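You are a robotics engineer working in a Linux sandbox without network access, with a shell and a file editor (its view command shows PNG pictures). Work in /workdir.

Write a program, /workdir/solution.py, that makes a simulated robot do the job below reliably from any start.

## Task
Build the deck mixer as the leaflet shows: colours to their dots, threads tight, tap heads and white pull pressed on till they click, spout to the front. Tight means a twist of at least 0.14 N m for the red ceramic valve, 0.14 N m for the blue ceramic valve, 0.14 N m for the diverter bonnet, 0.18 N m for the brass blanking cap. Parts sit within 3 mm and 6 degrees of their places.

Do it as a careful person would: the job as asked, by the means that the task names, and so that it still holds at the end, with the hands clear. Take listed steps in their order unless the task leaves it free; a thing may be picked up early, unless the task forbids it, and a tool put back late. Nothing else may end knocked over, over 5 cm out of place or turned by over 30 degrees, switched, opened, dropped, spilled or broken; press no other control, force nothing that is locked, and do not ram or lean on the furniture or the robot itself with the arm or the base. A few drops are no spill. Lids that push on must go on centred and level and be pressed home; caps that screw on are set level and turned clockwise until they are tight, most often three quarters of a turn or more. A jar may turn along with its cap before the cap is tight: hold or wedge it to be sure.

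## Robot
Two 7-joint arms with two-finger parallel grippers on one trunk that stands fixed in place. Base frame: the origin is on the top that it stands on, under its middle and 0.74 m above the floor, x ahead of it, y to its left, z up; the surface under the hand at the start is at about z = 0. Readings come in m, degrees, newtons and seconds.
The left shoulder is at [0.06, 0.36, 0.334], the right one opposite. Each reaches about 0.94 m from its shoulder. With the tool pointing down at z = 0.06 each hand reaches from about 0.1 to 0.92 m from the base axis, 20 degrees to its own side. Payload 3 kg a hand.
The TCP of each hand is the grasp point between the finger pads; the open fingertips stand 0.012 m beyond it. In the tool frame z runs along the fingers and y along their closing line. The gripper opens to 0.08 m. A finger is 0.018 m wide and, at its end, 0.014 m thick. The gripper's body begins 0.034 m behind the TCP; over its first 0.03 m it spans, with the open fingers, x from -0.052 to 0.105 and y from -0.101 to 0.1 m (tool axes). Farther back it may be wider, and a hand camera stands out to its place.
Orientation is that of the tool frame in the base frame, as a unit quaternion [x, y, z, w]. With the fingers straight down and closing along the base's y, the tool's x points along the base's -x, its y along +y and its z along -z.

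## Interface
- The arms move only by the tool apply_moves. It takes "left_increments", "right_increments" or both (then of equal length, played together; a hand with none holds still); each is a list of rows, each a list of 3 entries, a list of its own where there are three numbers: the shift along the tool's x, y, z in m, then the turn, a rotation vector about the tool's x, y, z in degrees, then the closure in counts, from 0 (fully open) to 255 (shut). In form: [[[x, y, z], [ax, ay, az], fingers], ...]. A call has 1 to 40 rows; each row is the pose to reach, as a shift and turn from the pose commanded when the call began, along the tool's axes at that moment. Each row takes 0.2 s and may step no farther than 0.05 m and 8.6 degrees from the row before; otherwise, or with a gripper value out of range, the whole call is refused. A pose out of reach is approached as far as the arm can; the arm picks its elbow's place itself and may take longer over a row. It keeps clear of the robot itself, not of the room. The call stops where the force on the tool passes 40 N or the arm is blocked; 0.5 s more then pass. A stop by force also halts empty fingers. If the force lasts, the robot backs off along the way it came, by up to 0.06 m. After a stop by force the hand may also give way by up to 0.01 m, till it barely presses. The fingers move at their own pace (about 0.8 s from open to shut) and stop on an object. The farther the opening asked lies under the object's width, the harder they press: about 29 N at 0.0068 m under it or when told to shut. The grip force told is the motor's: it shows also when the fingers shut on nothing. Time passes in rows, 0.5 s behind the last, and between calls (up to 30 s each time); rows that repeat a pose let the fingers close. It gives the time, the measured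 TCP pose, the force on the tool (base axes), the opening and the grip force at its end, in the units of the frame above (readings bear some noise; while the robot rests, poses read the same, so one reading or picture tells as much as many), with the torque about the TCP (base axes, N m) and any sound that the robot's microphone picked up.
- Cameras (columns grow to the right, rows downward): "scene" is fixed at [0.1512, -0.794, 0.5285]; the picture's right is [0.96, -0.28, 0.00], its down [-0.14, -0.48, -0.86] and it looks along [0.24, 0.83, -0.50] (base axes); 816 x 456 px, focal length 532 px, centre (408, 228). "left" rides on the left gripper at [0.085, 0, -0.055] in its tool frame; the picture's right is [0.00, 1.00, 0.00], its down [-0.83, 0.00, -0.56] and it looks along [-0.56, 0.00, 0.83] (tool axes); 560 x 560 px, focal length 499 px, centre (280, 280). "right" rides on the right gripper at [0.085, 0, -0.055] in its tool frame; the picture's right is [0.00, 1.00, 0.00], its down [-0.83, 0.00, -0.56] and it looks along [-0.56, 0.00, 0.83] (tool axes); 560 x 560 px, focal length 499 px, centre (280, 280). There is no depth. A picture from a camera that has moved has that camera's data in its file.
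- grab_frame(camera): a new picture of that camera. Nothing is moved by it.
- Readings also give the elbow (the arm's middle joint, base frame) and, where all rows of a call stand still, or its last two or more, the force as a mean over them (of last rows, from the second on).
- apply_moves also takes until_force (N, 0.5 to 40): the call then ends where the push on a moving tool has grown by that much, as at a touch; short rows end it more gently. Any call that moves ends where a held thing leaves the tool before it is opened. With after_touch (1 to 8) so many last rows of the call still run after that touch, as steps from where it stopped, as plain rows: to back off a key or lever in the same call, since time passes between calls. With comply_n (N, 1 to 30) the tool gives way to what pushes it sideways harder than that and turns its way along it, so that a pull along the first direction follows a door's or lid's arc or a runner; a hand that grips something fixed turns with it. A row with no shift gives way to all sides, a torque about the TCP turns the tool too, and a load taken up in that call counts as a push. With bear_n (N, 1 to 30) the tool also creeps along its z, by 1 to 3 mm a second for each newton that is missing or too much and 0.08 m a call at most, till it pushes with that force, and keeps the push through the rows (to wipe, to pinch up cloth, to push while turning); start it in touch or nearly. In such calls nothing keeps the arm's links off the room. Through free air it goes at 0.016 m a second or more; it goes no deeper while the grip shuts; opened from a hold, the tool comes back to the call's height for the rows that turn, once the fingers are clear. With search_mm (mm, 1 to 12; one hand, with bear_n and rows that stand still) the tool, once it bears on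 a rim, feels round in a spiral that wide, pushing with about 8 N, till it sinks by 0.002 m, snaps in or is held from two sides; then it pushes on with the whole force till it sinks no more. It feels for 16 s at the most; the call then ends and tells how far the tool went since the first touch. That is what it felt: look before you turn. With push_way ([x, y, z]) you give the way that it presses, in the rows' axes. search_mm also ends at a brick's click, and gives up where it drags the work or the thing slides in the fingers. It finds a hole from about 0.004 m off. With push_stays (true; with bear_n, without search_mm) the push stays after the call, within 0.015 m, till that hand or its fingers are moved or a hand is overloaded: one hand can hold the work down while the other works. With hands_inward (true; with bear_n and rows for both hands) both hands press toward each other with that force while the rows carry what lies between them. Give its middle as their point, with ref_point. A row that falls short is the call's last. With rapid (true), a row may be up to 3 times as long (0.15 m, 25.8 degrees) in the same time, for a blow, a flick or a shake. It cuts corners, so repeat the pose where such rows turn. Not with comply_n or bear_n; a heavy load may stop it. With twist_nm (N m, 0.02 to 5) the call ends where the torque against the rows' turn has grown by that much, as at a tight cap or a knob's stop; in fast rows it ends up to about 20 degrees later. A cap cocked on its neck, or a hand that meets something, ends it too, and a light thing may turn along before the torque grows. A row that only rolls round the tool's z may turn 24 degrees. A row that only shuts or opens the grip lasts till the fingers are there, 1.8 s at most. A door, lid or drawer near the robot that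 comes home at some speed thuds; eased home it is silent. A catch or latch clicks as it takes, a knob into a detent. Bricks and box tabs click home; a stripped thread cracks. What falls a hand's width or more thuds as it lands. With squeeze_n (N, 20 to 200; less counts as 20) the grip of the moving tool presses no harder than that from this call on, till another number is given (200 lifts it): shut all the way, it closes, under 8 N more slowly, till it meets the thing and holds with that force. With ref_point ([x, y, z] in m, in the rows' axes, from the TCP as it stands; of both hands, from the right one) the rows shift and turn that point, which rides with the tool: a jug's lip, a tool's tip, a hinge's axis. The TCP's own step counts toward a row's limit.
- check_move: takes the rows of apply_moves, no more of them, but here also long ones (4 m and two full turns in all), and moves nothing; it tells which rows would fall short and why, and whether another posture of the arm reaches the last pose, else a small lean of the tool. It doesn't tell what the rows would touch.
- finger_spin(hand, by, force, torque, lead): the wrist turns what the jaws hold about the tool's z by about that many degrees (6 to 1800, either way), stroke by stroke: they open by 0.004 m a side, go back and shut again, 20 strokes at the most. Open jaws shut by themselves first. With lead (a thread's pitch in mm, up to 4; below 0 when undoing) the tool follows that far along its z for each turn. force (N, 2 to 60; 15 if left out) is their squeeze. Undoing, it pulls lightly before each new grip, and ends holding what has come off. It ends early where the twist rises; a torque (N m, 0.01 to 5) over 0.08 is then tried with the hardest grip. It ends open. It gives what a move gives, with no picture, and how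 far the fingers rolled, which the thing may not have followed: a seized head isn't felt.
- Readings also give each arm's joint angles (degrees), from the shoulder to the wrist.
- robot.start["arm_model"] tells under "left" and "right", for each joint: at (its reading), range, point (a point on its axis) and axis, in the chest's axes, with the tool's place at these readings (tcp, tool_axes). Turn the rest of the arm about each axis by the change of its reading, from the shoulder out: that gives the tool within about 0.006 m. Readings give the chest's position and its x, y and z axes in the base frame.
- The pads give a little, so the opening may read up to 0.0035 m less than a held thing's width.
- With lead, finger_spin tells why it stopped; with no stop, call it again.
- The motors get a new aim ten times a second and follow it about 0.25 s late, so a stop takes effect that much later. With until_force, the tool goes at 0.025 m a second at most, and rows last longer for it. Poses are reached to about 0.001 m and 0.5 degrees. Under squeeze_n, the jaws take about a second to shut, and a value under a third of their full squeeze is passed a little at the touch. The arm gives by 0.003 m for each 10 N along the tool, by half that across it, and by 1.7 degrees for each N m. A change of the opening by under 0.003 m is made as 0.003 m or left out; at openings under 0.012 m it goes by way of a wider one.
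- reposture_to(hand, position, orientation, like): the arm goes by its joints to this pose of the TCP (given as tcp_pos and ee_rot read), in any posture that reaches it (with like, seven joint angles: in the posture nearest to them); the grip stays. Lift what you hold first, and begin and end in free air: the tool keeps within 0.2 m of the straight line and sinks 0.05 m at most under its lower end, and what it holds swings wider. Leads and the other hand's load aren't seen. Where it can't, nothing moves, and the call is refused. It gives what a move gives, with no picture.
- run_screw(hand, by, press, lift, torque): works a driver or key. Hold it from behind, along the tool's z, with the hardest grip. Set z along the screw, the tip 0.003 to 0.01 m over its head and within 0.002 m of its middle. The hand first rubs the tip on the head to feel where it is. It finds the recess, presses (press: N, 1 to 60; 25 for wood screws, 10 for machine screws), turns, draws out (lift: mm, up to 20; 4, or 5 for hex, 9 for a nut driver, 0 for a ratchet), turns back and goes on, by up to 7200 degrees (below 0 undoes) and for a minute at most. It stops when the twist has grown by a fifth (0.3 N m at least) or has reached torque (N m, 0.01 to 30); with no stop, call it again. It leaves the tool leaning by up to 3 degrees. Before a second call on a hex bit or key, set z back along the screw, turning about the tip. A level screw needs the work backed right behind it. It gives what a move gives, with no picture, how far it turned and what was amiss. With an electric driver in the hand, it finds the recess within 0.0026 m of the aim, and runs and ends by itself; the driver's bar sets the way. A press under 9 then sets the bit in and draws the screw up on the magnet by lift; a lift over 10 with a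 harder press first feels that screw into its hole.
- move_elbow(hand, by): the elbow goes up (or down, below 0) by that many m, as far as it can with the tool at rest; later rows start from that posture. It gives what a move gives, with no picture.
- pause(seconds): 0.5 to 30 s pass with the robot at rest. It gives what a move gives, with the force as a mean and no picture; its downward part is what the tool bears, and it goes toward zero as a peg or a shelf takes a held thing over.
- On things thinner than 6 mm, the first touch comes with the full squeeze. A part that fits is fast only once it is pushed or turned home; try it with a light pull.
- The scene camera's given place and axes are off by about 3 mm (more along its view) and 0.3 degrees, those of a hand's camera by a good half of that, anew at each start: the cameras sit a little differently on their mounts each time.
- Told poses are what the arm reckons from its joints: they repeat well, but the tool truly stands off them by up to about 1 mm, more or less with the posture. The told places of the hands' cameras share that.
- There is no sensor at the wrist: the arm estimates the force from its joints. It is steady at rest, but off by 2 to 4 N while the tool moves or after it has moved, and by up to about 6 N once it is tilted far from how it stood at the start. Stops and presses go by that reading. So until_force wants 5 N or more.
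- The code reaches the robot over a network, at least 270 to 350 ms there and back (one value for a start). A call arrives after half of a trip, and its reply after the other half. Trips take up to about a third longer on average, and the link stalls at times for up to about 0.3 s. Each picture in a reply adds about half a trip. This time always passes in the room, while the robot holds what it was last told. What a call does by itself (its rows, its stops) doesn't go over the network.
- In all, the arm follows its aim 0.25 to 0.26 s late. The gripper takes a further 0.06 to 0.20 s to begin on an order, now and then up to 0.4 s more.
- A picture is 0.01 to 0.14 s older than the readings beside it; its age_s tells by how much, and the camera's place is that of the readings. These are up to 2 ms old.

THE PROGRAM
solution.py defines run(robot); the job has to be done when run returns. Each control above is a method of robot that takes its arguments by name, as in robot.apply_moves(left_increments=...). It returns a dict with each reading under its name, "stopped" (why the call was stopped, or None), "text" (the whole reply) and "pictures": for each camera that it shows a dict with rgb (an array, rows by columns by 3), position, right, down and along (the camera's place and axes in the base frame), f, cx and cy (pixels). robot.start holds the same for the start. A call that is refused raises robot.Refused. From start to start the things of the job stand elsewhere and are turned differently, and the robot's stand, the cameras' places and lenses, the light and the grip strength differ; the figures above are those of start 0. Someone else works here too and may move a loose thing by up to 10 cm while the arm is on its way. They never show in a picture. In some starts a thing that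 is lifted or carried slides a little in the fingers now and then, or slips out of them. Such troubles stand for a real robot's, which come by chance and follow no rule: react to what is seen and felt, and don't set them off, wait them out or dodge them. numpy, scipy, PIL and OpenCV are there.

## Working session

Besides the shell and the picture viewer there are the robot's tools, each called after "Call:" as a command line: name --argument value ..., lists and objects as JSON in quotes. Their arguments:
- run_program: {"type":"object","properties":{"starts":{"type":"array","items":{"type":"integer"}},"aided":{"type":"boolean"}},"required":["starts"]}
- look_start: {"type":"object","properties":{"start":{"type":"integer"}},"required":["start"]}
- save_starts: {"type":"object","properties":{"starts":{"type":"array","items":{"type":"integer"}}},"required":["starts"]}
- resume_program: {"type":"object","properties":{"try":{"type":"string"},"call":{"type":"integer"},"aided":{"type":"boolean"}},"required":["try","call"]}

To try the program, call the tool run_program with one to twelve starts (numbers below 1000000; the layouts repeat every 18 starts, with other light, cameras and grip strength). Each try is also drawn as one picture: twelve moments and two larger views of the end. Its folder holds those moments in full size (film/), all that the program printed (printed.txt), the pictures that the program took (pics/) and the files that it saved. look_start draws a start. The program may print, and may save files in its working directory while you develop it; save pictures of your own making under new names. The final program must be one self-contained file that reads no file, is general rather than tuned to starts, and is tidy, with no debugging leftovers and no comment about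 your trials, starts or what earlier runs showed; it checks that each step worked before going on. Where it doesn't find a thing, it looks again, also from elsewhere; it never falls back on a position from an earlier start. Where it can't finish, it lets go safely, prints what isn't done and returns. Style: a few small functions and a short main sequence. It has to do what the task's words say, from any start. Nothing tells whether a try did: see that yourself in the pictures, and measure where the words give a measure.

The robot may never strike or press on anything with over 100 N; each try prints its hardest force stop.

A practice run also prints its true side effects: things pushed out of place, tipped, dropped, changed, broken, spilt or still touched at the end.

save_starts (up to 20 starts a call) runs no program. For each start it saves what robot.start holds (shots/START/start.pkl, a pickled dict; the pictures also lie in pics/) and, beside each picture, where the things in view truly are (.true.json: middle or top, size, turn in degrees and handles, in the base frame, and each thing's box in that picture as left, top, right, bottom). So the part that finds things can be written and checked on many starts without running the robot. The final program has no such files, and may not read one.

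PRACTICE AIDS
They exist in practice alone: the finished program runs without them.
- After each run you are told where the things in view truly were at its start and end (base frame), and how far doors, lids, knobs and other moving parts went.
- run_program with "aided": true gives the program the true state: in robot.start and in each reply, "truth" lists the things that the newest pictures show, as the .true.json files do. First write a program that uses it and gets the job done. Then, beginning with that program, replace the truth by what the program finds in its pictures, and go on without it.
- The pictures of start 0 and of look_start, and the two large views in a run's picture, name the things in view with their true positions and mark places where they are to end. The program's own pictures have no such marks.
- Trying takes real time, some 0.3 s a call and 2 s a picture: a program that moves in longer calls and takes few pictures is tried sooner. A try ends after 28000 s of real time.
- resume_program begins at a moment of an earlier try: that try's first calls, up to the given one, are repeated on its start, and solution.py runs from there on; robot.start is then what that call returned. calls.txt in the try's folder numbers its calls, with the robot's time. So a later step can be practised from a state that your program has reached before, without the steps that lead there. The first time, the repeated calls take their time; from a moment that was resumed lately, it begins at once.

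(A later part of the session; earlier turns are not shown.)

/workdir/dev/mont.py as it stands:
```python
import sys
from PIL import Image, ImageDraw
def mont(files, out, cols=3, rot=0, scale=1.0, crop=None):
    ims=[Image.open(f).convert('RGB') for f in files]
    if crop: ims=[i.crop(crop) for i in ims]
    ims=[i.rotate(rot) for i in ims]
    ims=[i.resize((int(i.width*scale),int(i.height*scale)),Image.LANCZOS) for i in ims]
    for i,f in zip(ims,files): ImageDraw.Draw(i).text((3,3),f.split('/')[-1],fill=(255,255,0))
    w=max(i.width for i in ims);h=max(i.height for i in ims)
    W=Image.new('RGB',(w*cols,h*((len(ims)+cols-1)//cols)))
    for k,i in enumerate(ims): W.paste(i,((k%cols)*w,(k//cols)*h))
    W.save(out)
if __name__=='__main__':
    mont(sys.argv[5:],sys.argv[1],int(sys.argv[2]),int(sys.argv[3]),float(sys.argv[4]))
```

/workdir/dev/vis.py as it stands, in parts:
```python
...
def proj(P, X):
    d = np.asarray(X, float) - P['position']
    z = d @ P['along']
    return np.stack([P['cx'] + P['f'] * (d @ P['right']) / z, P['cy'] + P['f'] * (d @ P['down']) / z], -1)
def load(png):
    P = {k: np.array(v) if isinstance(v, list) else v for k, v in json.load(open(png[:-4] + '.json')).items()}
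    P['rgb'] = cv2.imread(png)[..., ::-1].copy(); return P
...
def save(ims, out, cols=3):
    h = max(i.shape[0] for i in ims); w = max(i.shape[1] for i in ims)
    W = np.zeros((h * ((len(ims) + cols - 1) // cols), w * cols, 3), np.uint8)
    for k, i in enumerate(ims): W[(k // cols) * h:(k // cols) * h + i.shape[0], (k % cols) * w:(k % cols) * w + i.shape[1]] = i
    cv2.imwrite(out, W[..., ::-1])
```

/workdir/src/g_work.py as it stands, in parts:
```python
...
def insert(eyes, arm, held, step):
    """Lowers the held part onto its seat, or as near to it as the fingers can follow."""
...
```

```bash
cd /workdir/runs; c() { sed -e 's/head pan.*\] |//' -e 's/hardest press of base, trunk or arm so far/HP/' -e 's/   */ /g' | cut -c1-$1; }; awk '/TAKE red ceramic/{f=1} f{print} /STEP FAILED diverter piston/{exit}' 025_start125/printed.txt | grep -v -E "^ +[0-9]+ . (apply|repos) \{\} .*g [0-9.]+ +(head pan|hardest)" | c 210 | head -70
```

```text
TAKE red ceramic valve [ 0.251 -0.357 0.006] tilt 0
 plan c203 left [ 35. 78. 68. 69. -70. 75. -66.] [ 0.251 -0.357 0.041] yaw -165 lean 0 entry 0.030 1.4s
 refine [0.251, -0.357, 0.029] -89.0 0 moved [0. 0. 0.]
 178 l apply {'until_force': 10} [ 0.2514 -0.3572 0.0408] yaw -165.1 F [ 0.6 -1.7 2.2] Tz 0.23 w 0.043 g 0.1 
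 180 l apply {'squeeze_n': 30} [ 0.2516 -0.3564 0.0407] yaw -165.1 F [ 0.7 -1. 1.6] Tz 0.16 w 0.0173 g 28.1 
 held [0.25, -0.358, 0.065] -89.0 1 off [-0.0009 0.0001 -0.0002] tilt 0
 plan c25 left [ 51. -0. 7. 151. 0. 29. 28.] [ 0.2863 -0.0055 0.0905] yaw -30 lean 0 entry 0.000 0.5s
 held [0.287, -0.007, 0.139] 46.0 1 off [ 0.0001 -0.0003 0.0003] tilt 0
 note pre [('red ceramic valve', [0.287, -0.007, 0.079], [0.057, 0.102], 46.0, 1), ('chrome mixer body', [0.307, -0.106, 0.034], [0.006, 0.061], -89.0, 0)]
 201 l apply {'until_force': 8} [ 0.2867 -0.006 0.091 ] yaw -30.0 F [ 0.6 -2.1 -0.1] Tz 0.12 w 0.0173 g 27.9 stopped in row 3 (left hand): the force on the tool changed by as much as was asked; the c 
 short by 0.0052
 note set [('red ceramic valve', [0.288, -0.007, 0.079], [0.056, 0.102], 46.0, 0), ('chrome mixer body', [0.307, -0.106, 0.034], [0.006, 0.061], -89.0, 0)]
 plan c16 left [ 64. 1. -5. 151. 0. 29. 94.] [ 0.2878 -0.0063 0.084 ] yaw 36 lean 0 entry 0.000 1.3s
 216 l apply {'until_force': 10} [ 0.288 -0.0066 0.089 ] yaw 36.4 F [ 1.3 -0.3 2.7] Tz 0.13 w 0.0253 g 0.4 stopped in row 6 (left hand): the force on the tool changed by as much as was asked; the c 
 218 l apply {'squeeze_n': 60} [ 0.2875 -0.0064 0.0894] yaw 36.3 F [ 1.9 -0.3 3.9] Tz 0.12 w 0.0173 g 28.0 
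 222 l apply {'twist_nm': 0.3} [ 0.2871 -0.0064 0.0892] yaw -133.8 F [ 0.1 -0.3 4.5] Tz 0.2 w 0.0173 g 28.0 
 STROKE red ceramic valve turn 170 total 170 torque 0.04 False
 229 l apply {'squeeze_n': 60} [ 0.2883 -0.0073 0.0887] yaw 36.1 F [-0.9 0.6 21.5] Tz 0.24 w 0.0173 g 28.2 
 233 l apply {'twist_nm': 0.3} [ 0.2878 -0.007 0.0883] yaw -134.2 F [-2.9 0.1 25.3] Tz 0.28 w 0.0173 g 28.3 
 STROKE red ceramic valve turn 170 total 340 torque 0.06 False
 240 l apply {'squeeze_n': 60} [ 0.2881 -0.0077 0.0889] yaw 36.2 F [0.5 0.1 5.6] Tz 0.19 w 0.02 g 0.1 stopped in row 1 (left hand): the force on the tool passed its limit at 50 N (the readings stops so far: 1, 
 244 l apply {'twist_nm': 0.3} [ 0.2877 -0.0082 0.089 ] yaw -133.8 F [ 0.8 -0.8 6. ] Tz 0.23 w 0.0173 g 28.0 stops so far: 1, the hardest at 50 N
 246 l apply {} [ 0.2875 -0.0081 0.0891] yaw -133.8 F [ 1.1 -0.2 0.8] Tz 0.23 w 0.0243 g 0.1 stops so far: 1, the hardest at 50 N
 STROKE red ceramic valve turn 170 total 510 torque 0.00 False
 248 l apply {} [ 0.2897 -0.0076 0.0886] yaw 36.6 F [ 0.9 -1.3 14.1] Tz 0.24 w 0.0245 g 0.9 stops so far: 1, the hardest at 50 N
 250 l apply {} [ 0.2896 -0.0075 0.0883] yaw 36.1 F [ 2.3 -0.9 25.5] Tz 0.16 w 0.0245 g 1.0 stops so far: 1, the hardest at 50 N
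 252 l apply {'squeeze_n': 60} [ 0.2891 -0.0069 0.0885] yaw 35.7 F [ 1. 0.8 28.1] Tz 0.28 w 0.017 g 28.1 stops so far: 1, the hardest at 50 N
 255 l apply {'twist_nm': 0.3} [ 0.2875 -0.008 0.0883] yaw -134.0 F [-3.5 -1.1 31.4] Tz 0.13 w 0.017 g 28.7 stops so far: 1, the hardest at 50 N
 258 l apply {} [ 0.2878 -0.008 0.0893] yaw -134.0 F [ 0.6 -0.8 1.2] Tz 0.14 w 0.024 g 0.4 stops so far: 1, the hardest at 50 N
 STROKE red ceramic valve turn 170 total 680 torque -0.01 False
 260 l apply {} [ 0.2904 -0.0073 0.0884] yaw 35.4 F [ 3.2 -0.7 40. ] Tz 0.09 w 0.0243 g 0.5 stops so far: 1, the hardest at 50 N
 262 l apply {} [ 0.2905 -0.0073 0.0891] yaw 35.3 F [-1.3 0.6 8.8] Tz 0.17 w 0.0243 g 1.5 stopped in row 1 (left hand): the force on the tool passed its limit at 48 N (the readings stops so far: 2, the hardest 
 263 l apply {'squeeze_n': 60} [ 0.2906 -0.0071 0.0893] yaw 35.3 F [ 0. -0.8 7.1] Tz 0.16 w 0.017 g 28.4 stops so far: 2, the hardest at 50 N
 267 l apply {'twist_nm': 0.3} [ 0.2906 -0.0083 0.0889] yaw -134.5 F [-2.1 -1. 7.9] Tz 0.24 w 0.017 g 27.9 stops so far: 2, the hardest at 50 N
 270 l apply {} [ 0.2908 -0.0084 0.0893] yaw -134.5 F [-0.3 -0.1 1. ] Tz 0.17 w 0.0243 g 0.1 stops so far: 2, the hardest at 50 N
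 STROKE red ceramic valve turn 170 total 850 torque 0.07 False
 272 l apply {} [ 0.2899 -0.0069 0.0884] yaw 35.3 F [ 1.3 -1.8 20. ] Tz 0.16 w 0.0245 g 0.9 stops so far: 2, the hardest at 50 N
 273 l apply {} [ 0.2889 -0.008 0.0881] yaw 35.9 F [ 2.9 -0.2 33.2] Tz 0.11 w 0.0245 g 1.0 stops so far: 2, the hardest at 50 N
 275 l apply {'squeeze_n': 60} [ 0.2885 -0.0081 0.0884] yaw 36.0 F [ 0.8 0.4 32.1] Tz 0.1 w 0.017 g 27.8 stops so far: 2, the hardest at 50 N
 279 l apply {'twist_nm': 0.3} [ 0.2876 -0.0089 0.0887] yaw -34.7 F [ 0.1 -1.6 2.8] Tz 0.06 w 0.017 g 27.7 stopped in row 8 (left hand): the torque grew by the amount asked; the commanded pose is n stops so far
 280 l apply {} [ 0.288 -0.0089 0.0887] yaw -34.6 F [0.7 0.1 4.5] Tz 0.15 w 0.0245 g 0.7 stops so far: 2, the hardest at 50 N
 STROKE red ceramic valve turn 71 total 921 torque -0.09 True
 282 l apply {} [ 0.2893 -0.0079 0.0883] yaw 36.3 F [ 2.7 -1.1 17.9] Tz 0.23 w 0.0243 g 0.4 stops so far: 2, the hardest at 50 N
 283 l apply {} [ 0.2891 -0.0082 0.088 ] yaw 35.7 F [ 2.7 -1.4 29.6] Tz 0.21 w 0.0243 g 0.7 stops so far: 2, the hardest at 50 N
 285 l apply {'squeeze_n': 60} [ 0.2889 -0.0081 0.0883] yaw 35.7 F [ 2.7 -2.3 32.4] Tz 0.23 w 0.0173 g 28.0 stops so far: 2, the hardest at 50 N
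 289 l apply {'twist_nm': 0.3} [ 0.2866 -0.0084 0.0887] yaw -111.1 F [-2.9 -0.9 8.9] Tz 0.13 w 0.017 g 28.0 stopped in row 14 (left hand): the force on the tool passed its limit at 40 N (the reading stops so fa
 291 l apply {} [ 0.2866 -0.0084 0.0891] yaw -111.1 F [-0.1 -3.5 1.8] Tz 0.08 w 0.0243 g 0.1 stops so far: 3, the hardest at 50 N
 STROKE red ceramic valve turn 147 total 1067 torque 0.05 True
 294 l apply {} [ 0.2903 -0.0085 0.0885] yaw 35.7 F [ 1.6 0. 17.9] Tz 0.15 w 0.0245 g 0.7 stops so far: 3, the hardest at 50 N
 295 l apply {} [ 0.2893 -0.0078 0.0882] yaw 36.2 F [ 4.2 -2.5 31.9] Tz 0.07 w 0.0245 g 1.1 stops so far: 3, the hardest at 50 N
 296 l apply {'squeeze_n': 60} [ 0.2892 -0.0083 0.0885] yaw 36.4 F [ 1.9 -1.7 34.4] Tz 0.14 w 0.017 g 27.5 stops so far: 3, the hardest at 50 N
 299 l apply {'twist_nm': 0.3} [ 0.2877 -0.0085 0.0887] yaw -15.9 F [-1.8 -0.5 8.6] Tz 0.13 w 0.017 g 27.8 stopped in row 5 (left hand): the force on the tool passed its limit at 40 N (the readings stops so far
 301 l apply {} [ 0.2881 -0.0087 0.0889] yaw -15.9 F [-0.7 -1.5 6.1] Tz 0.12 w 0.0238 g 0.1 stops so far: 4, the hardest at 50 N
 STROKE red ceramic valve turn 52 total 1120 torque 0.01 True
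REFUSED apply_moves was refused: row 1 steps farther than a row can; nothing moved [ 37.3 11.2 18.9 149.8 -10.6 19.6 50.1] 0 [ 0.2881 -0.0087 0.0889] None
STEP FAILED red ceramic valve apply_moves was refused: row 1 steps farther than a row can; nothing moved
TIME 450 cpu 11
TAKE blue ceramic valve [0.2175 0.1844 0.019 ] tilt 90
 plan c630 right [ 75. 27. 1. 123. -1. 30. -86.] [0.1974 0.1906 0.019 ] yaw 163 lean 0 entry 0.000 0.5s
 305 l apply {} [ 0.287 -0.0063 0.1432] yaw 35.7 F [-0.3 -0.8 0. ] Tz 0.14 w 0.024 g 0.0 stops so far: 4, the hardest at 50 N
 306 l apply {} [ 0.288 -0.0067 0.1443] yaw 35.9 F [-0.6 0. -0.5] Tz 0.12 w 0.024 g 0.0 stops so far: 4, the hardest at 50 N
 309 l repos {} [0.5756 0.0649 0.6266] yaw 26.0 F [1.2 0.5 0.1] Tz 0.18 w 0.024 g 0.0 stops so far: 4, the hardest at 50 N
 311 l repos {} [0.3394 0.3601 1.0807] yaw -2.9 F [ 4.1 1.3 -0.3] Tz 0.13 w 0.024 g 0.0 stops so far: 4, the hardest at 50 N
 314 r repos {} [0.5851 0.05 0.6238] yaw 90.2 F [ 3.8 -3.5 -0.5] Tz 0.2 w 0.0177 g 0.1 stops so far: 4, the hardest at 50 N
 316 r repos {} [0.1966 0.1895 0.0787] yaw 163.6 F [0.4 0.6 1. ] Tz 0.02 w 0.0177 g 0.1 stops so far: 4, the hardest at 50 N
 319 r apply {} [0.1985 0.1919 0.0792] yaw 162.6 F [-0.3 -1. 0.9] Tz 0.02 w 0.0428 g 0.1 stops so far: 4, the hardest at 50 N
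 refine [0.197, 0.191, 0.019] -107.0 90 moved [-0.042 0.0132 0. ]
TROUBLE the blue ceramic valve does not lie as expected
TAKE blue ceramic valve [0.1755 0.1976 0.019 ] tilt 90
 plan c371 left [ 37. 10. 1. 155. 17. 56. 6.] [0.1956 0.1914 0.0221] yaw -17 lean 42 entry 0.000 0.1s
```

```bash
cd /workdir; python3 dev/mont.py /tmp/a.png 3 0 0.62 $(for k in 0 1 2 3 4 5 6 7 8 9 10 11 12 13 14 15 16 17; do echo shots/$k/pics/000_scene.png; done); grep -A12 "TAKE black seat seal" runs/025_start125/printed.txt | grep -E "TAKE|refine|held|AFTER|short|note" | cut -c1-170; grep "AFTER.*seal" runs/025_start*/printed.txt | sed -e "s/.*start\([0-9]*\).*centre': \(\[[^]]*\]\).*tilt': \([0-9]*\).*/\1 \2 \3/" | tr '\n' ';'
```

```text
TAKE black seat seal [0.188 0.089 0.004] tilt 0
   refine [0.188, 0.089, 0.009] 62.0 32 moved [0. 0. 0.]
   held [0.19, 0.089, 0.07] 90.0 90 off [-0.0002  0.0007 -0.0021] tilt 1
   held [0.287, -0.006, 0.119] 0.0 90 off [0.0002 0.0001 0.0005] tilt 0
   note pre [('black seat seal', [0.289, -0.005, 0.062], [0.048, 0.076], 0.0, 90), ('chrome mixer body', [0.307, -0.106, 0.034], [0.006, 0.061], -89.0, 0)]
   short by -0.0011
   AFTER {'name': 'black seat seal', 'centre': [0.289, -0.007, 0.046], 'size': [0.022, 0.022, 0.01], 'yaw': 1.0, 'tilt': 90, 'foot_top_z': [0.032, 0.061]} [ 0.2878 -0.006
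TAKE black seat seal [ 0.249 -0.292  0.006] tilt 0
   refine [0.25, -0.292, 0.011] -89.0 0 moved [0.001 0.    0.   ]
   held [0.25, -0.293, 0.071] -89.0 1 off [-0.0001  0.0002  0.0002] tilt 1
   held [0.292, -0.206, 0.118] 60.0 0 off [-0.0012 -0.0003 -0.0006] tilt 0
   note pre [('black seat seal', [0.29, -0.206, 0.06], [0.055, 0.065], 61.0, 0), ('chrome mixer body', [0.307, -0.106, 0.034], [0.006, 0.061], -89.0, 0)]
   short by 0.0008
   AFTER {'name': 'black seat seal', 'centre': [0.293, -0.206, 0.041], 'size': [0.022, 0.022, 0.01], 'yaw': 66.0, 'tilt': 0, 'foot_top_z': [0.036, 0.046]} [ 0.2912 -0.206
108 [0.297, 0.063, 0.041] 0;108 [0.296, -0.136, 0.041] 0;109 [0.306, 0.018, 0.041] 0;109 [0.307, -0.182, 0.045] 26;110 [0.296, 0.007, 0.041] 0;110 [0.299, -0.193, 0.041] 0;111 [0.3, -0.095, 0.041] 0;111 [0.3, -0.295, 0.041] 0;112 [0.251, 0.055, 0.041] 0;112 [0.25, -0.145, 0.041] 0;113 [0.3, 0.105, 0.041] 0;113 [0.299, -0.095, 0.041] 0;115 [0.299, 0.054, 0.041] 0;115 [0.299, -0.145, 0.041] 0;117 [0.3, -0.094, 0.041] 0;117 [0.301, -0.295, 0.041] 0;119 [0.301, -0.045, 0.041] 0;119 [0.3, -0.245, 0.041] 0;121 [0.3, -0.095, 0.041] 0;121 [0.3, -0.296, 0.041] 0;123 [0.287, -0.003, 0.041] 0;123 [0.287, -0.203, 0.041] 0;125 [0.289, -0.007, 0.046] 90;125 [0.293, -0.206, 0.041] 0;
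```

View /tmp/a.png

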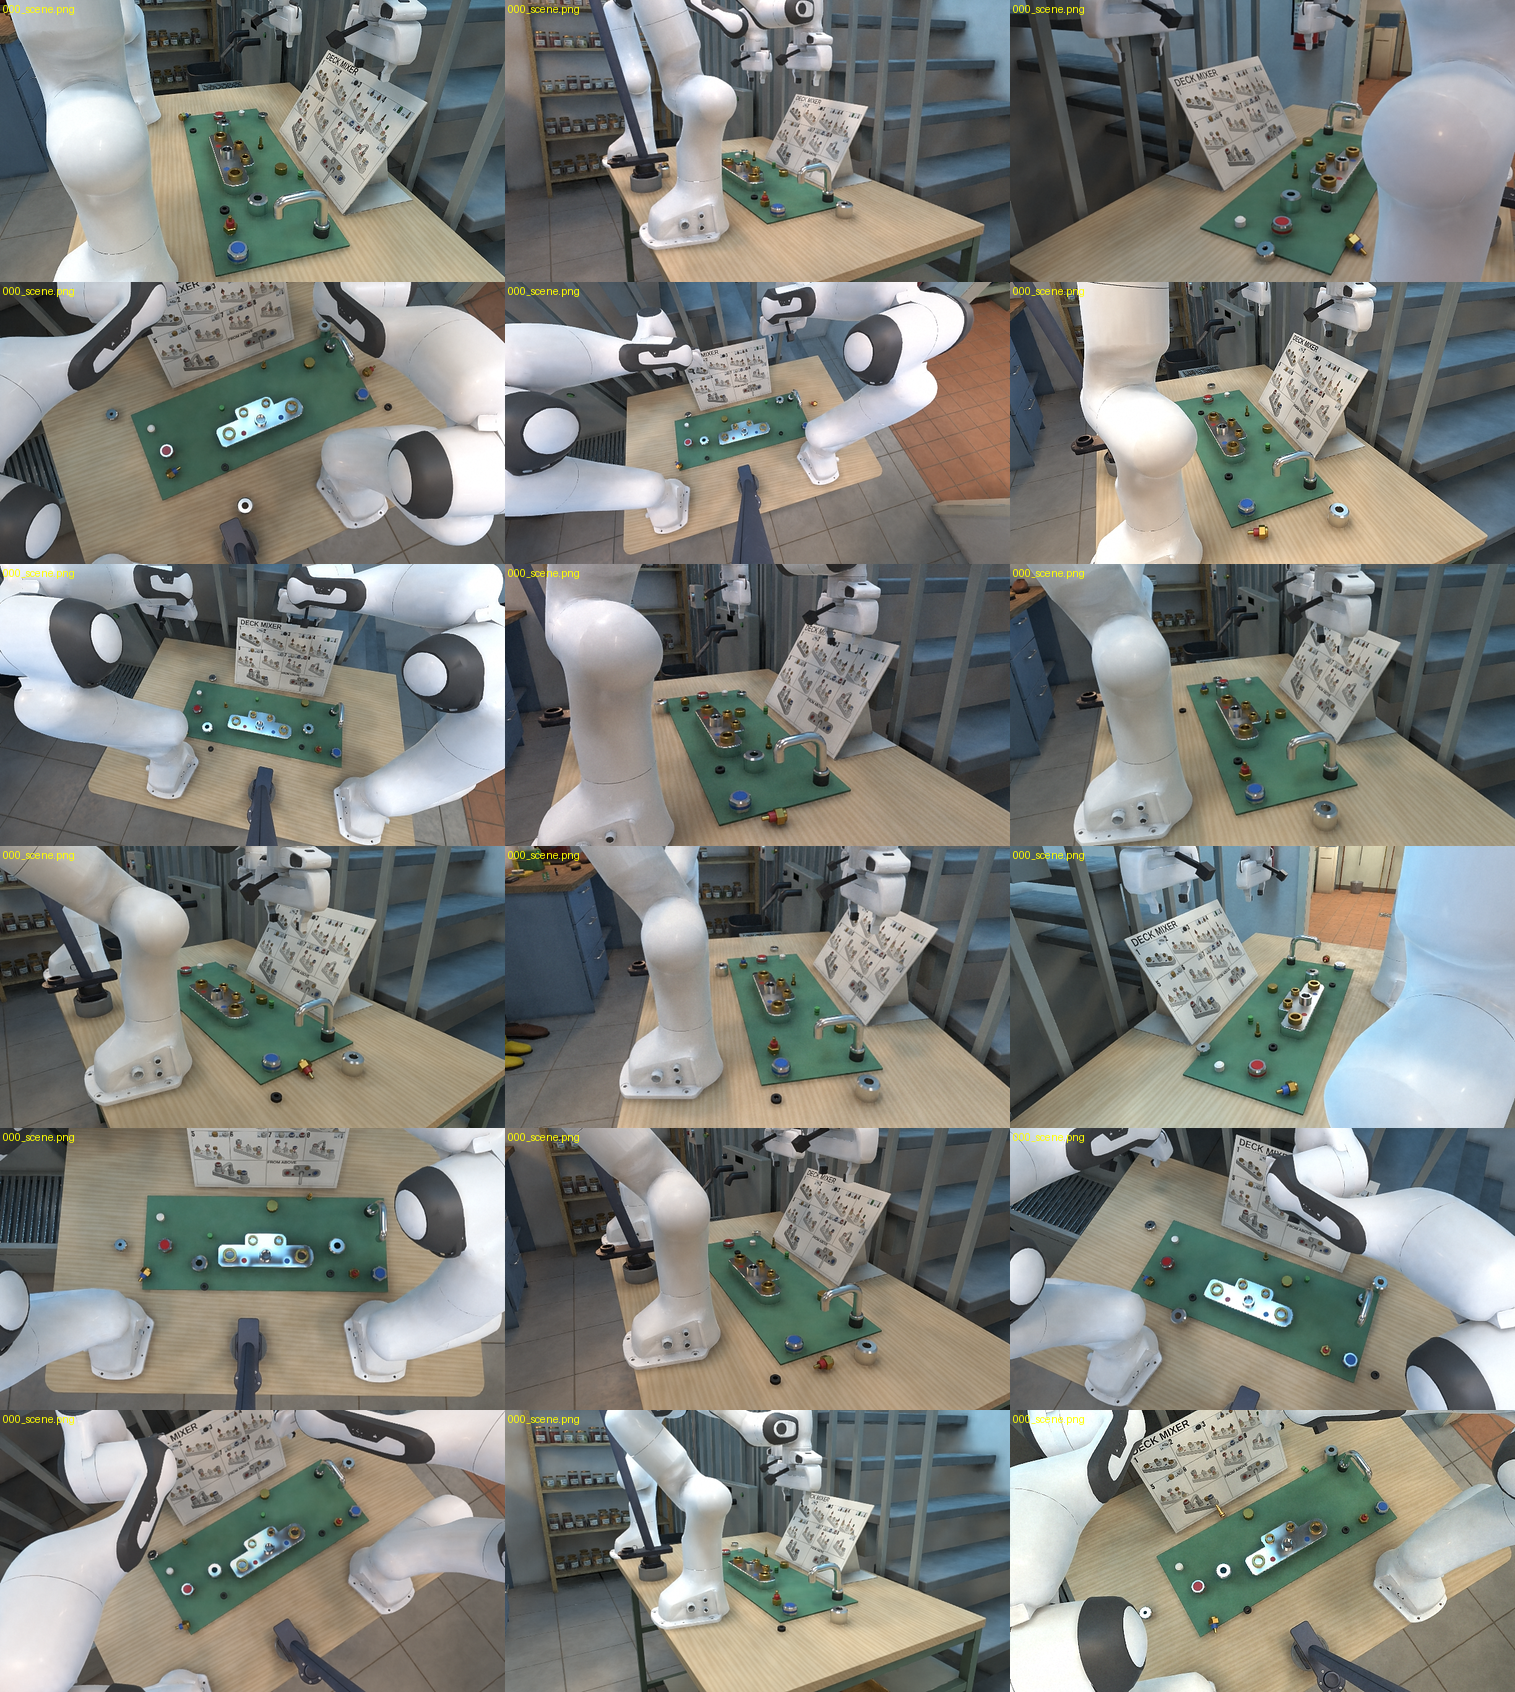

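```bash
cd /workdir; cat > dev/data.py <<'E'
import pickle, glob, cv2, numpy as np, json
def load_run(d):
    D = pickle.load(open(f'/workdir/runs/{d}/log.pkl', 'rb')); files = sorted(f for f in glob.glob(f'/workdir/runs/{d}/pics/*.png') if '/000_' not in f)
    files.sort(key=lambda f: int(f.split('/')[-1].split('_')[0]))
    assert len(files) == len(D['log']), (len(files), len(D['log']))
    for e, f in zip(D['log'], files): e['file'] = f; e['run'] = d
    return D
def pic(e):
    return dict(e['P'], rgb=cv2.imread(e['file'])[..., ::-1].copy())
STARTS = (108, 109, 110, 111, 112, 113, 115, 117, 119, 121, 123, 125)
RUNS = ['025_start%d' % s for s in STARTS]
E
python3 - <<'E'
import sys; sys.path.insert(0,'dev')
from data import *; import vis, collections
ims=[]
for r,i in zip(RUNS,(1,7,6,2,4,7,1,8,6,1,7,6)):
    D=load_run(r); ims.append(pic(D['log'][i])['rgb'])
print(collections.Counter(e['tag'].split(' ')[0] for e in D['log']))
e=D['log'][3]; print({k:v for k,v in e['P'].items()}, e['truth'][0])
vis.save([cv2.resize(i,(480,480),interpolation=cv2.INTER_AREA) for i in ims],'/tmp/a.png',4)
E
```

```text
Counter({'hover': 35, 'held': 30, 'survey': 12, 'above': 11, 'pre': 11, 'screw': 11, 'after': 10, 'press': 8, 'set': 6, 'body': 2, 'final': 2})
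{'position': array([0.3396, 0.001 , 0.4207]), 'right': array([ 5.9e-03,  1.0e+00, -2.0e-04]), 'down': array([ 0.961 , -0.0056, -0.2766]), 'along': array([-0.2766,  0.0014, -0.961 ]), 'f': 498.7, 'cx': 280.0, 'cy': 280.0, 'age_s': 0.037} {'name': 'chrome mixer body', 'centre': [0.307, -0.106, 0.034], 'size': [0.27, 0.099, 0.055], 'yaw': -89.0, 'tilt': 0, 'foot_top_z': [0.006, 0.061]}
```

View /tmp/a.png

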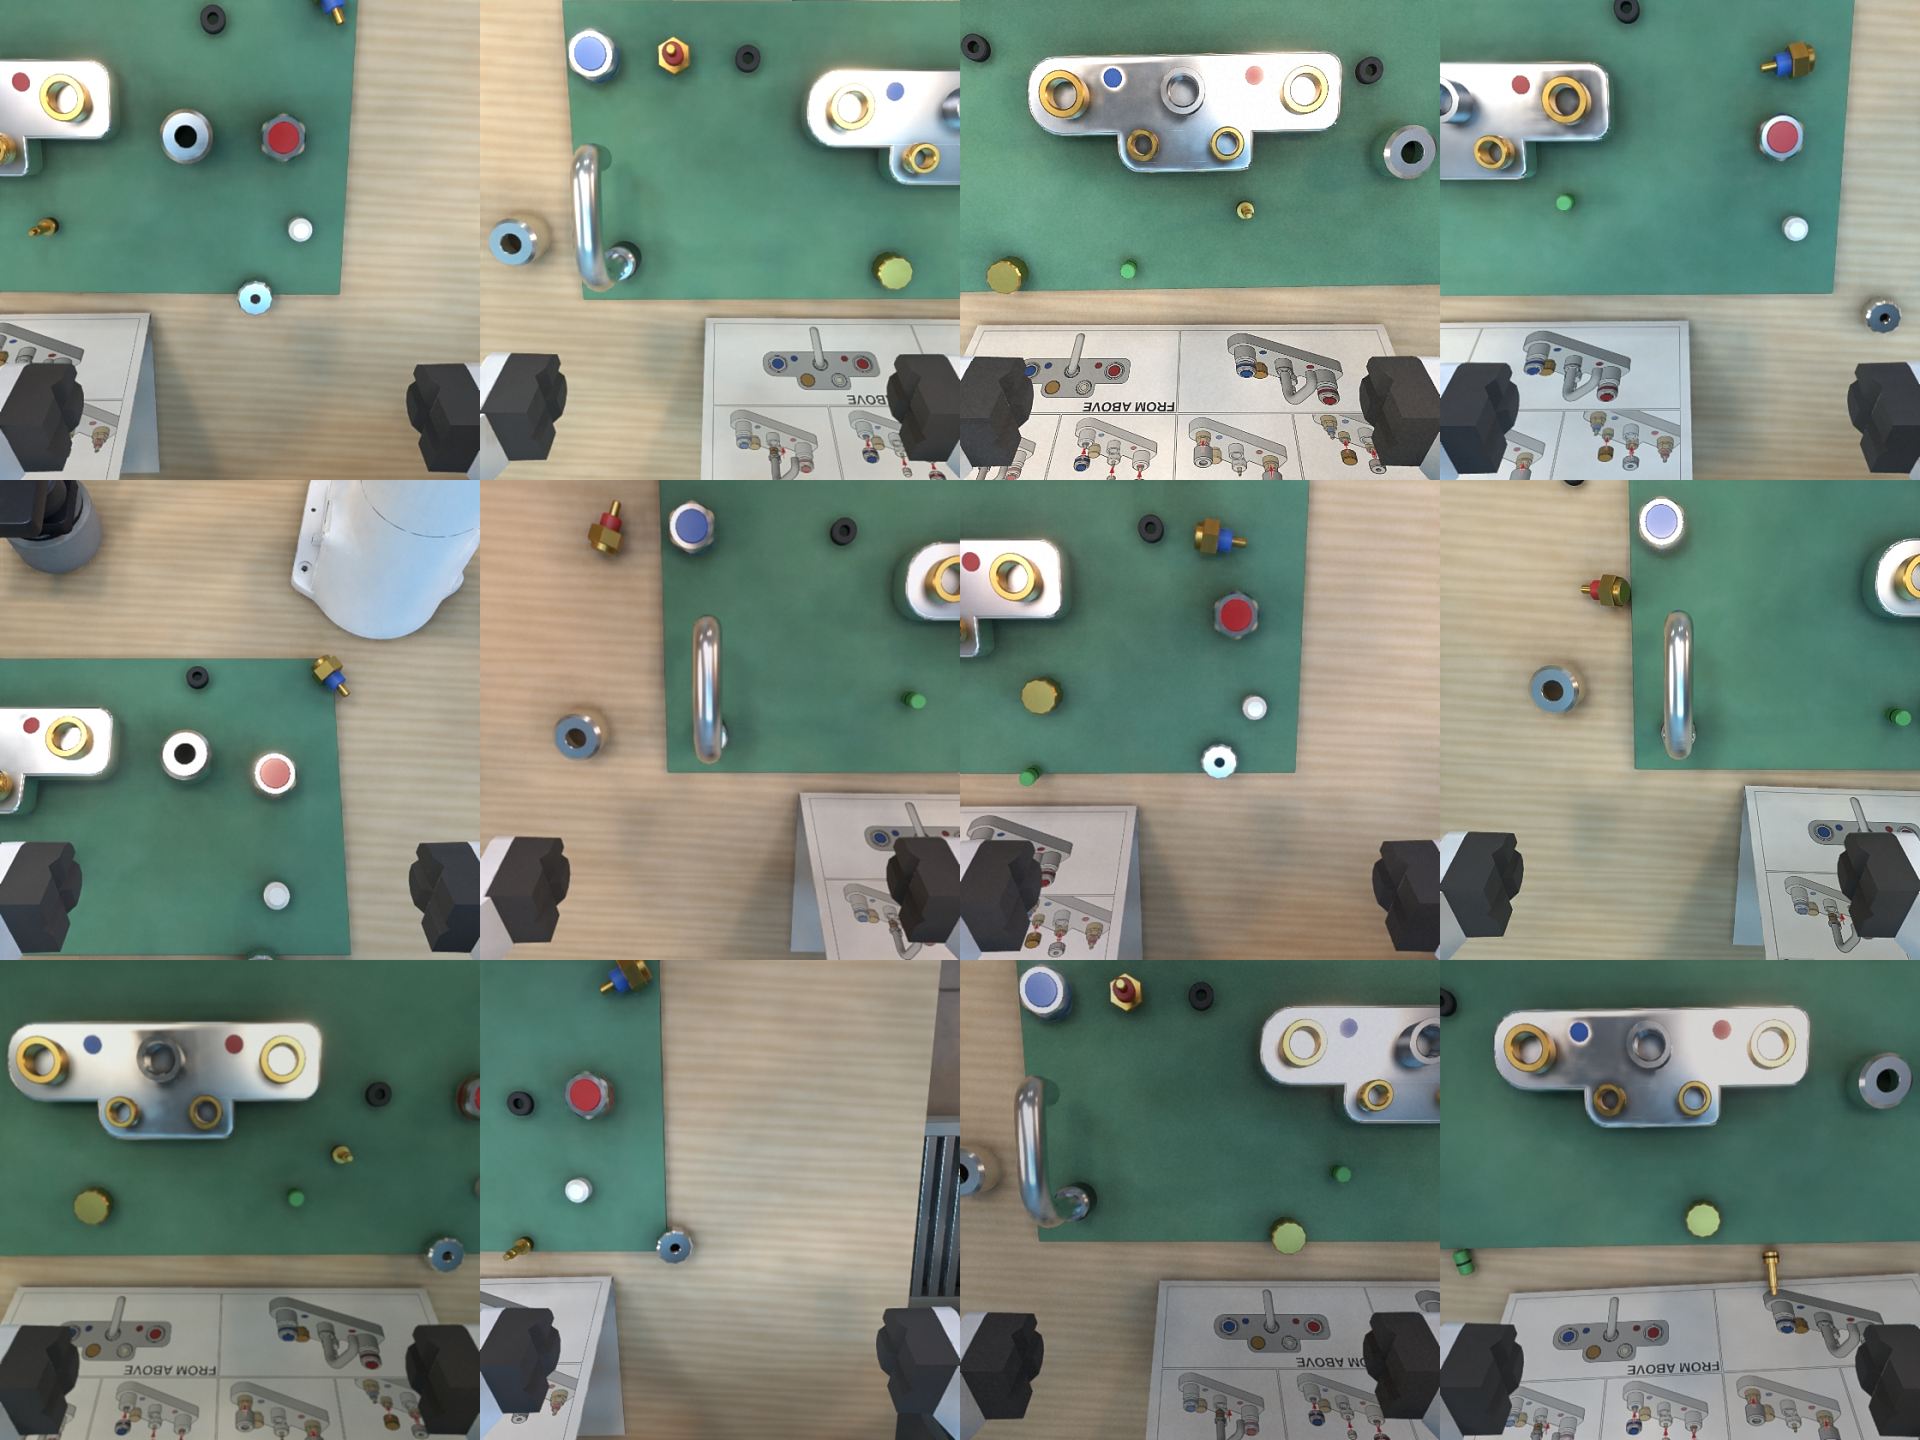

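```bash
cd /workdir; python3 - <<'E'
import sys; sys.path.insert(0,'dev')
from data import *; import vis, collections
sizes=collections.defaultdict(set)
for k in range(18):
    for t in pickle.load(open(f'dev/t{k}.pkl','rb')):
        if t.get('tilt',1)==0: sizes[t['name']].add(tuple(t['size']))
for k,v in sizes.items(): print(k,v)
Ds=[load_run(r) for r in RUNS]
names=['black seat seal','red ceramic','diverter piston','green check','diverter bonnet','brass bl','chrome shroud','blue tap','white div','swivel']
ims=[]
for tag in ('hover','held','above','after'):
    for j,n in enumerate(names):
        D=Ds[(j*5+3)%10 if (j*5+3)%10!=4 else 5] if 0 else Ds[[0,1,2,3,5,6,7,9,10,1][j]]
        es=[e for e in D['log'] if e['tag'].startswith(tag+' '+n)]
        e=es[-1] if tag!='hover' else [x for x in es][-1]
        ims.append(cv2.resize(pic(e)['rgb'][140:,90:470],(190*1,210*1),interpolation=cv2.INTER_AREA))
vis.save(ims,'/tmp/a.png',10)
E
```

```text
chrome mixer body {(0.27, 0.099, 0.055)}
black seat seal {(0.022, 0.022, 0.01)}
chrome shroud {(0.046, 0.046, 0.037)}
diverter piston {(0.016, 0.016, 0.043)}
green check valve {(0.015, 0.015, 0.024)}
red ceramic valve {(0.031, 0.027, 0.045)}
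red tap head {(0.042, 0.042, 0.026)}
blue tap head {(0.042, 0.042, 0.026)}
diverter bonnet {(0.036, 0.036, 0.016)}
white diverter pull {(0.022, 0.022, 0.018)}
brass blanking cap {(0.034, 0.034, 0.021)}
mixer leaflet {(0.42, 0.193, 0.265)}
green parts board {(0.7, 0.28, 0.03)}
blue ceramic valve {(0.031, 0.027, 0.045)}
```

View /tmp/a.png

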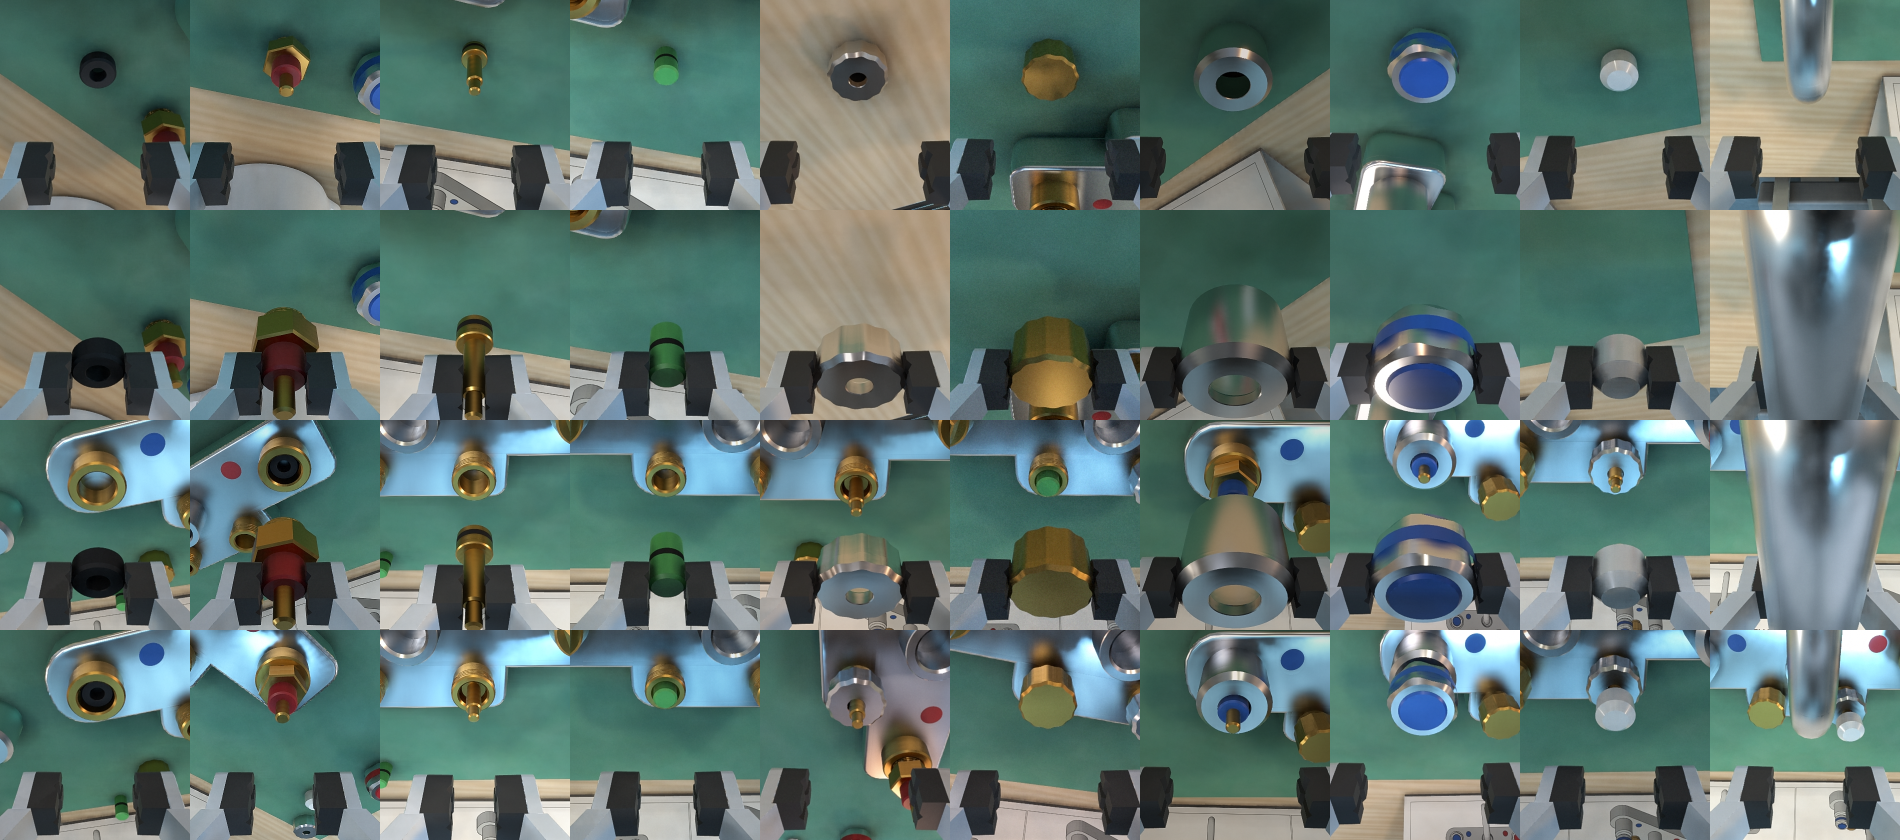

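```bash
cd /workdir; python3 - <<'E'
import re, sys, numpy as np
sys.path.insert(0,'dev')
from data import *; import vis
for s in STARTS:
    take=''
    for l in open(f'runs/025_start{s}/printed.txt'):
        if l.startswith('TAKE'): take=l.strip()
        m=re.search(r'refine \[(.*?)\] (\S+) (\d+) moved \[(.*?)\]',l)
        if m:
            d=np.array(m[4].split(),float)
            if np.linalg.norm(d[:2])>0.004 and not 0.04<np.linalg.norm(d)<0.047: print(s,take[5:22],'moved',d,'tilt',m[3])
        m=re.search(r'held \[(.*?)\] (\S+) (\d+) off \[(.*?)\] tilt (\d+)',l)
        if m and 'spout' not in take:
            d=np.array(m[4].split(),float)
            if np.linalg.norm(d)>0.0025 or min(abs(int(m[3])-int(m[5])),abs(180-int(m[3])-int(m[5])))>4: print(s,take[5:22],'held off',d,'tilt',m[3],m[5])
        if 'held?' in l or 'left the tool' in l: print(s,take[5:22],re.sub(' +',' ',l)[:100].strip())
D=load_run('025_start125'); ims=[]
for e in D['log']:
    if 'green check' in e['tag'] and len(ims)<6:
        t=[t for t in e['truth'] if 'check' in t['name']][0]; P=pic(e); u,v=vis.proj(P,t['centre']).astype(int); u=np.clip(u,80,480); v=np.clip(v,80,480); print(e['tag'],t['tilt'],t['yaw'])
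        ims.append(cv2.resize(P['rgb'][v-80:v+80,u-80:u+80],None,fx=2,fy=2,interpolation=cv2.INTER_CUBIC))
for r in RUNS[:6]:
    P=pic(load_run(r)['log'][0]); ims.append(cv2.resize(np.clip(P['rgb'][400:560,0:160]*1.6,0,255).astype(np.uint8),None,fx=2,fy=2,interpolation=cv2.INTER_CUBIC))
vis.save(ims,'/tmp/a.png',6)
E
```

```text
108 blue tap head [ 0 held off [0.0006 0.0004 0.0037] tilt 1 0
109 chrome shroud [ 0 held off [-0.0002  0.0003  0.0047] tilt 1 0
109 red tap head [0.3 held off [-0.0005 -0.0002  0.0039] tilt 0 0
110 diverter bonnet [ held off [ 0.0004 -0.0009 -0.0002] tilt 10 1
110 diverter bonnet [ held off [-0.0004 -0.0003 -0.0004] tilt 10 0
111 chrome shroud [ 0 held off [0.0002 0.0007 0.0009] tilt 9 0
111 chrome shroud [ 0 held off [ 0.0003 -0.001   0.001 ] tilt 8 0
112 diverter bonnet [ held off [-0.0007  0.0001 -0.0001] tilt 15 0
112 diverter bonnet [ held off [ 0.0006 -0.0006 -0.0001] tilt 15 0
113 blue tap head [ 0 held off [0.0022 0.0009 0.0008] tilt 0 0
117 diverter bonnet [ held off [ 0.0009  0.0012 -0.0019] tilt 14 0
117 diverter bonnet [ held off [-0.0015  0.0008  0.0001] tilt 14 0
117 chrome shroud [0. held off [-0.0005 -0.0003  0.0015] tilt 7 0
117 chrome shroud [0. held off [ 0.0002 -0.0006  0.0003] tilt 7 0
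119 black seat seal [ moved [-0.041  0.043  0.   ] tilt 0
121 blue ceramic valv moved [ 0.0063 -0.0429  0.0201] tilt 111
121 diverter bonnet [ held off [0.0001 0.0002 0.0002] tilt 6 0
123 diverter bonnet [ held off [-0.0005  0.0005 -0.0004] tilt 16 1
123 diverter bonnet [ held off [-0.0005  0.0008  0.0005] tilt 16 0
125 black seat seal [ held off [-0.0002  0.0007 -0.0021] tilt 90 1
125 black seat seal [ held off [0.0002 0.0001 0.0005] tilt 90 0
125 diverter piston [ held off [ 0.0059  0.0009 -0.0005] tilt 75 68
125 diverter piston [ held off [-0.0005 -0.0004  0.0003] tilt 144 1
125 diverter piston [ moved [-0.0016  0.0105  0.0134] tilt 99
125 diverter piston [ held off [ 0.0002 -0.0011  0.0001] tilt 108 90
125 diverter piston [ moved [ 0.0003 -0.0055  0.0035] tilt 99
125 diverter piston [ held off [0.001  0.0024 0.0002] tilt 99 99
125 diverter piston [ 531 l repos {} [0.5196 0.3307 0.1413] yaw -144.8 F [-0.4 -0.7 1.3] Tz 0.09 w 0.0 g 22.3 stopped (le
125 diverter piston [ held? {'name': 'diverter piston', 'centre': [0.488, 0.367, 0.007], 'size': [0.016, 0.016, 0.043], '
125 diverter piston [ moved [0.0873 0.0502 0.0047] tilt 99
125 chrome shroud [ 0 held off [-0.0008  0.0007 -0.0001] tilt 10 0
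125 chrome shroud [ 0 held off [0.0008 0.0011 0.0007] tilt 10 0
125 chrome shroud [ 0 moved [-0.0042  0.0012 -0.0028] tilt 0
125 chrome shroud [ 0 held? {'name': 'chrome shroud', 'centre': [0.388, 0.023, 0.025], 'size': [0.046, 0.046, 0.037], 'ya
125 chrome shroud [ 0 held? {'name': 'chrome shroud', 'centre': [0.288, -0.007, 0.055], 'size': [0.046, 0.046, 0.037], 'y
125 blue tap head [ 0 1249 r repos {} [ 0.4622 -0.289 0.3505] yaw -0.9 F [0.2 0. 1.7] Tz -0.08 w 0.0 g 21.5 stopped (righ
125 blue tap head [ 0 held? {'name': 'blue tap head', 'centre': [0.588, -0.3, 0.013], 'size': [0.042, 0.042, 0.026], 'yaw
125 blue tap head [ 0 moved [ 0.2744 -0.4541  0.0041] tilt 180
125 blue tap head [ 0 moved [ 0.0196 -0.0039 -0.0055] tilt 90
125 blue tap head [ 0 1401 l apply {} [ 0.4192 -0.2341 0.079 ] yaw -42.0 F [ 0.9 -1.2 -0.3] Tz 0.15 w 0.0152 g 0.0 stoppe
125 blue tap head [ 0 held off [-0.0065 -0.0002  0.0585] tilt 180 180
hover green check valve 90 105.0
held green check valve 90 105.0
held green check valve 90 90.0
hover green check valve 90 90.0
hover green check valve 90 90.0
held green check valve 90 90.0
```

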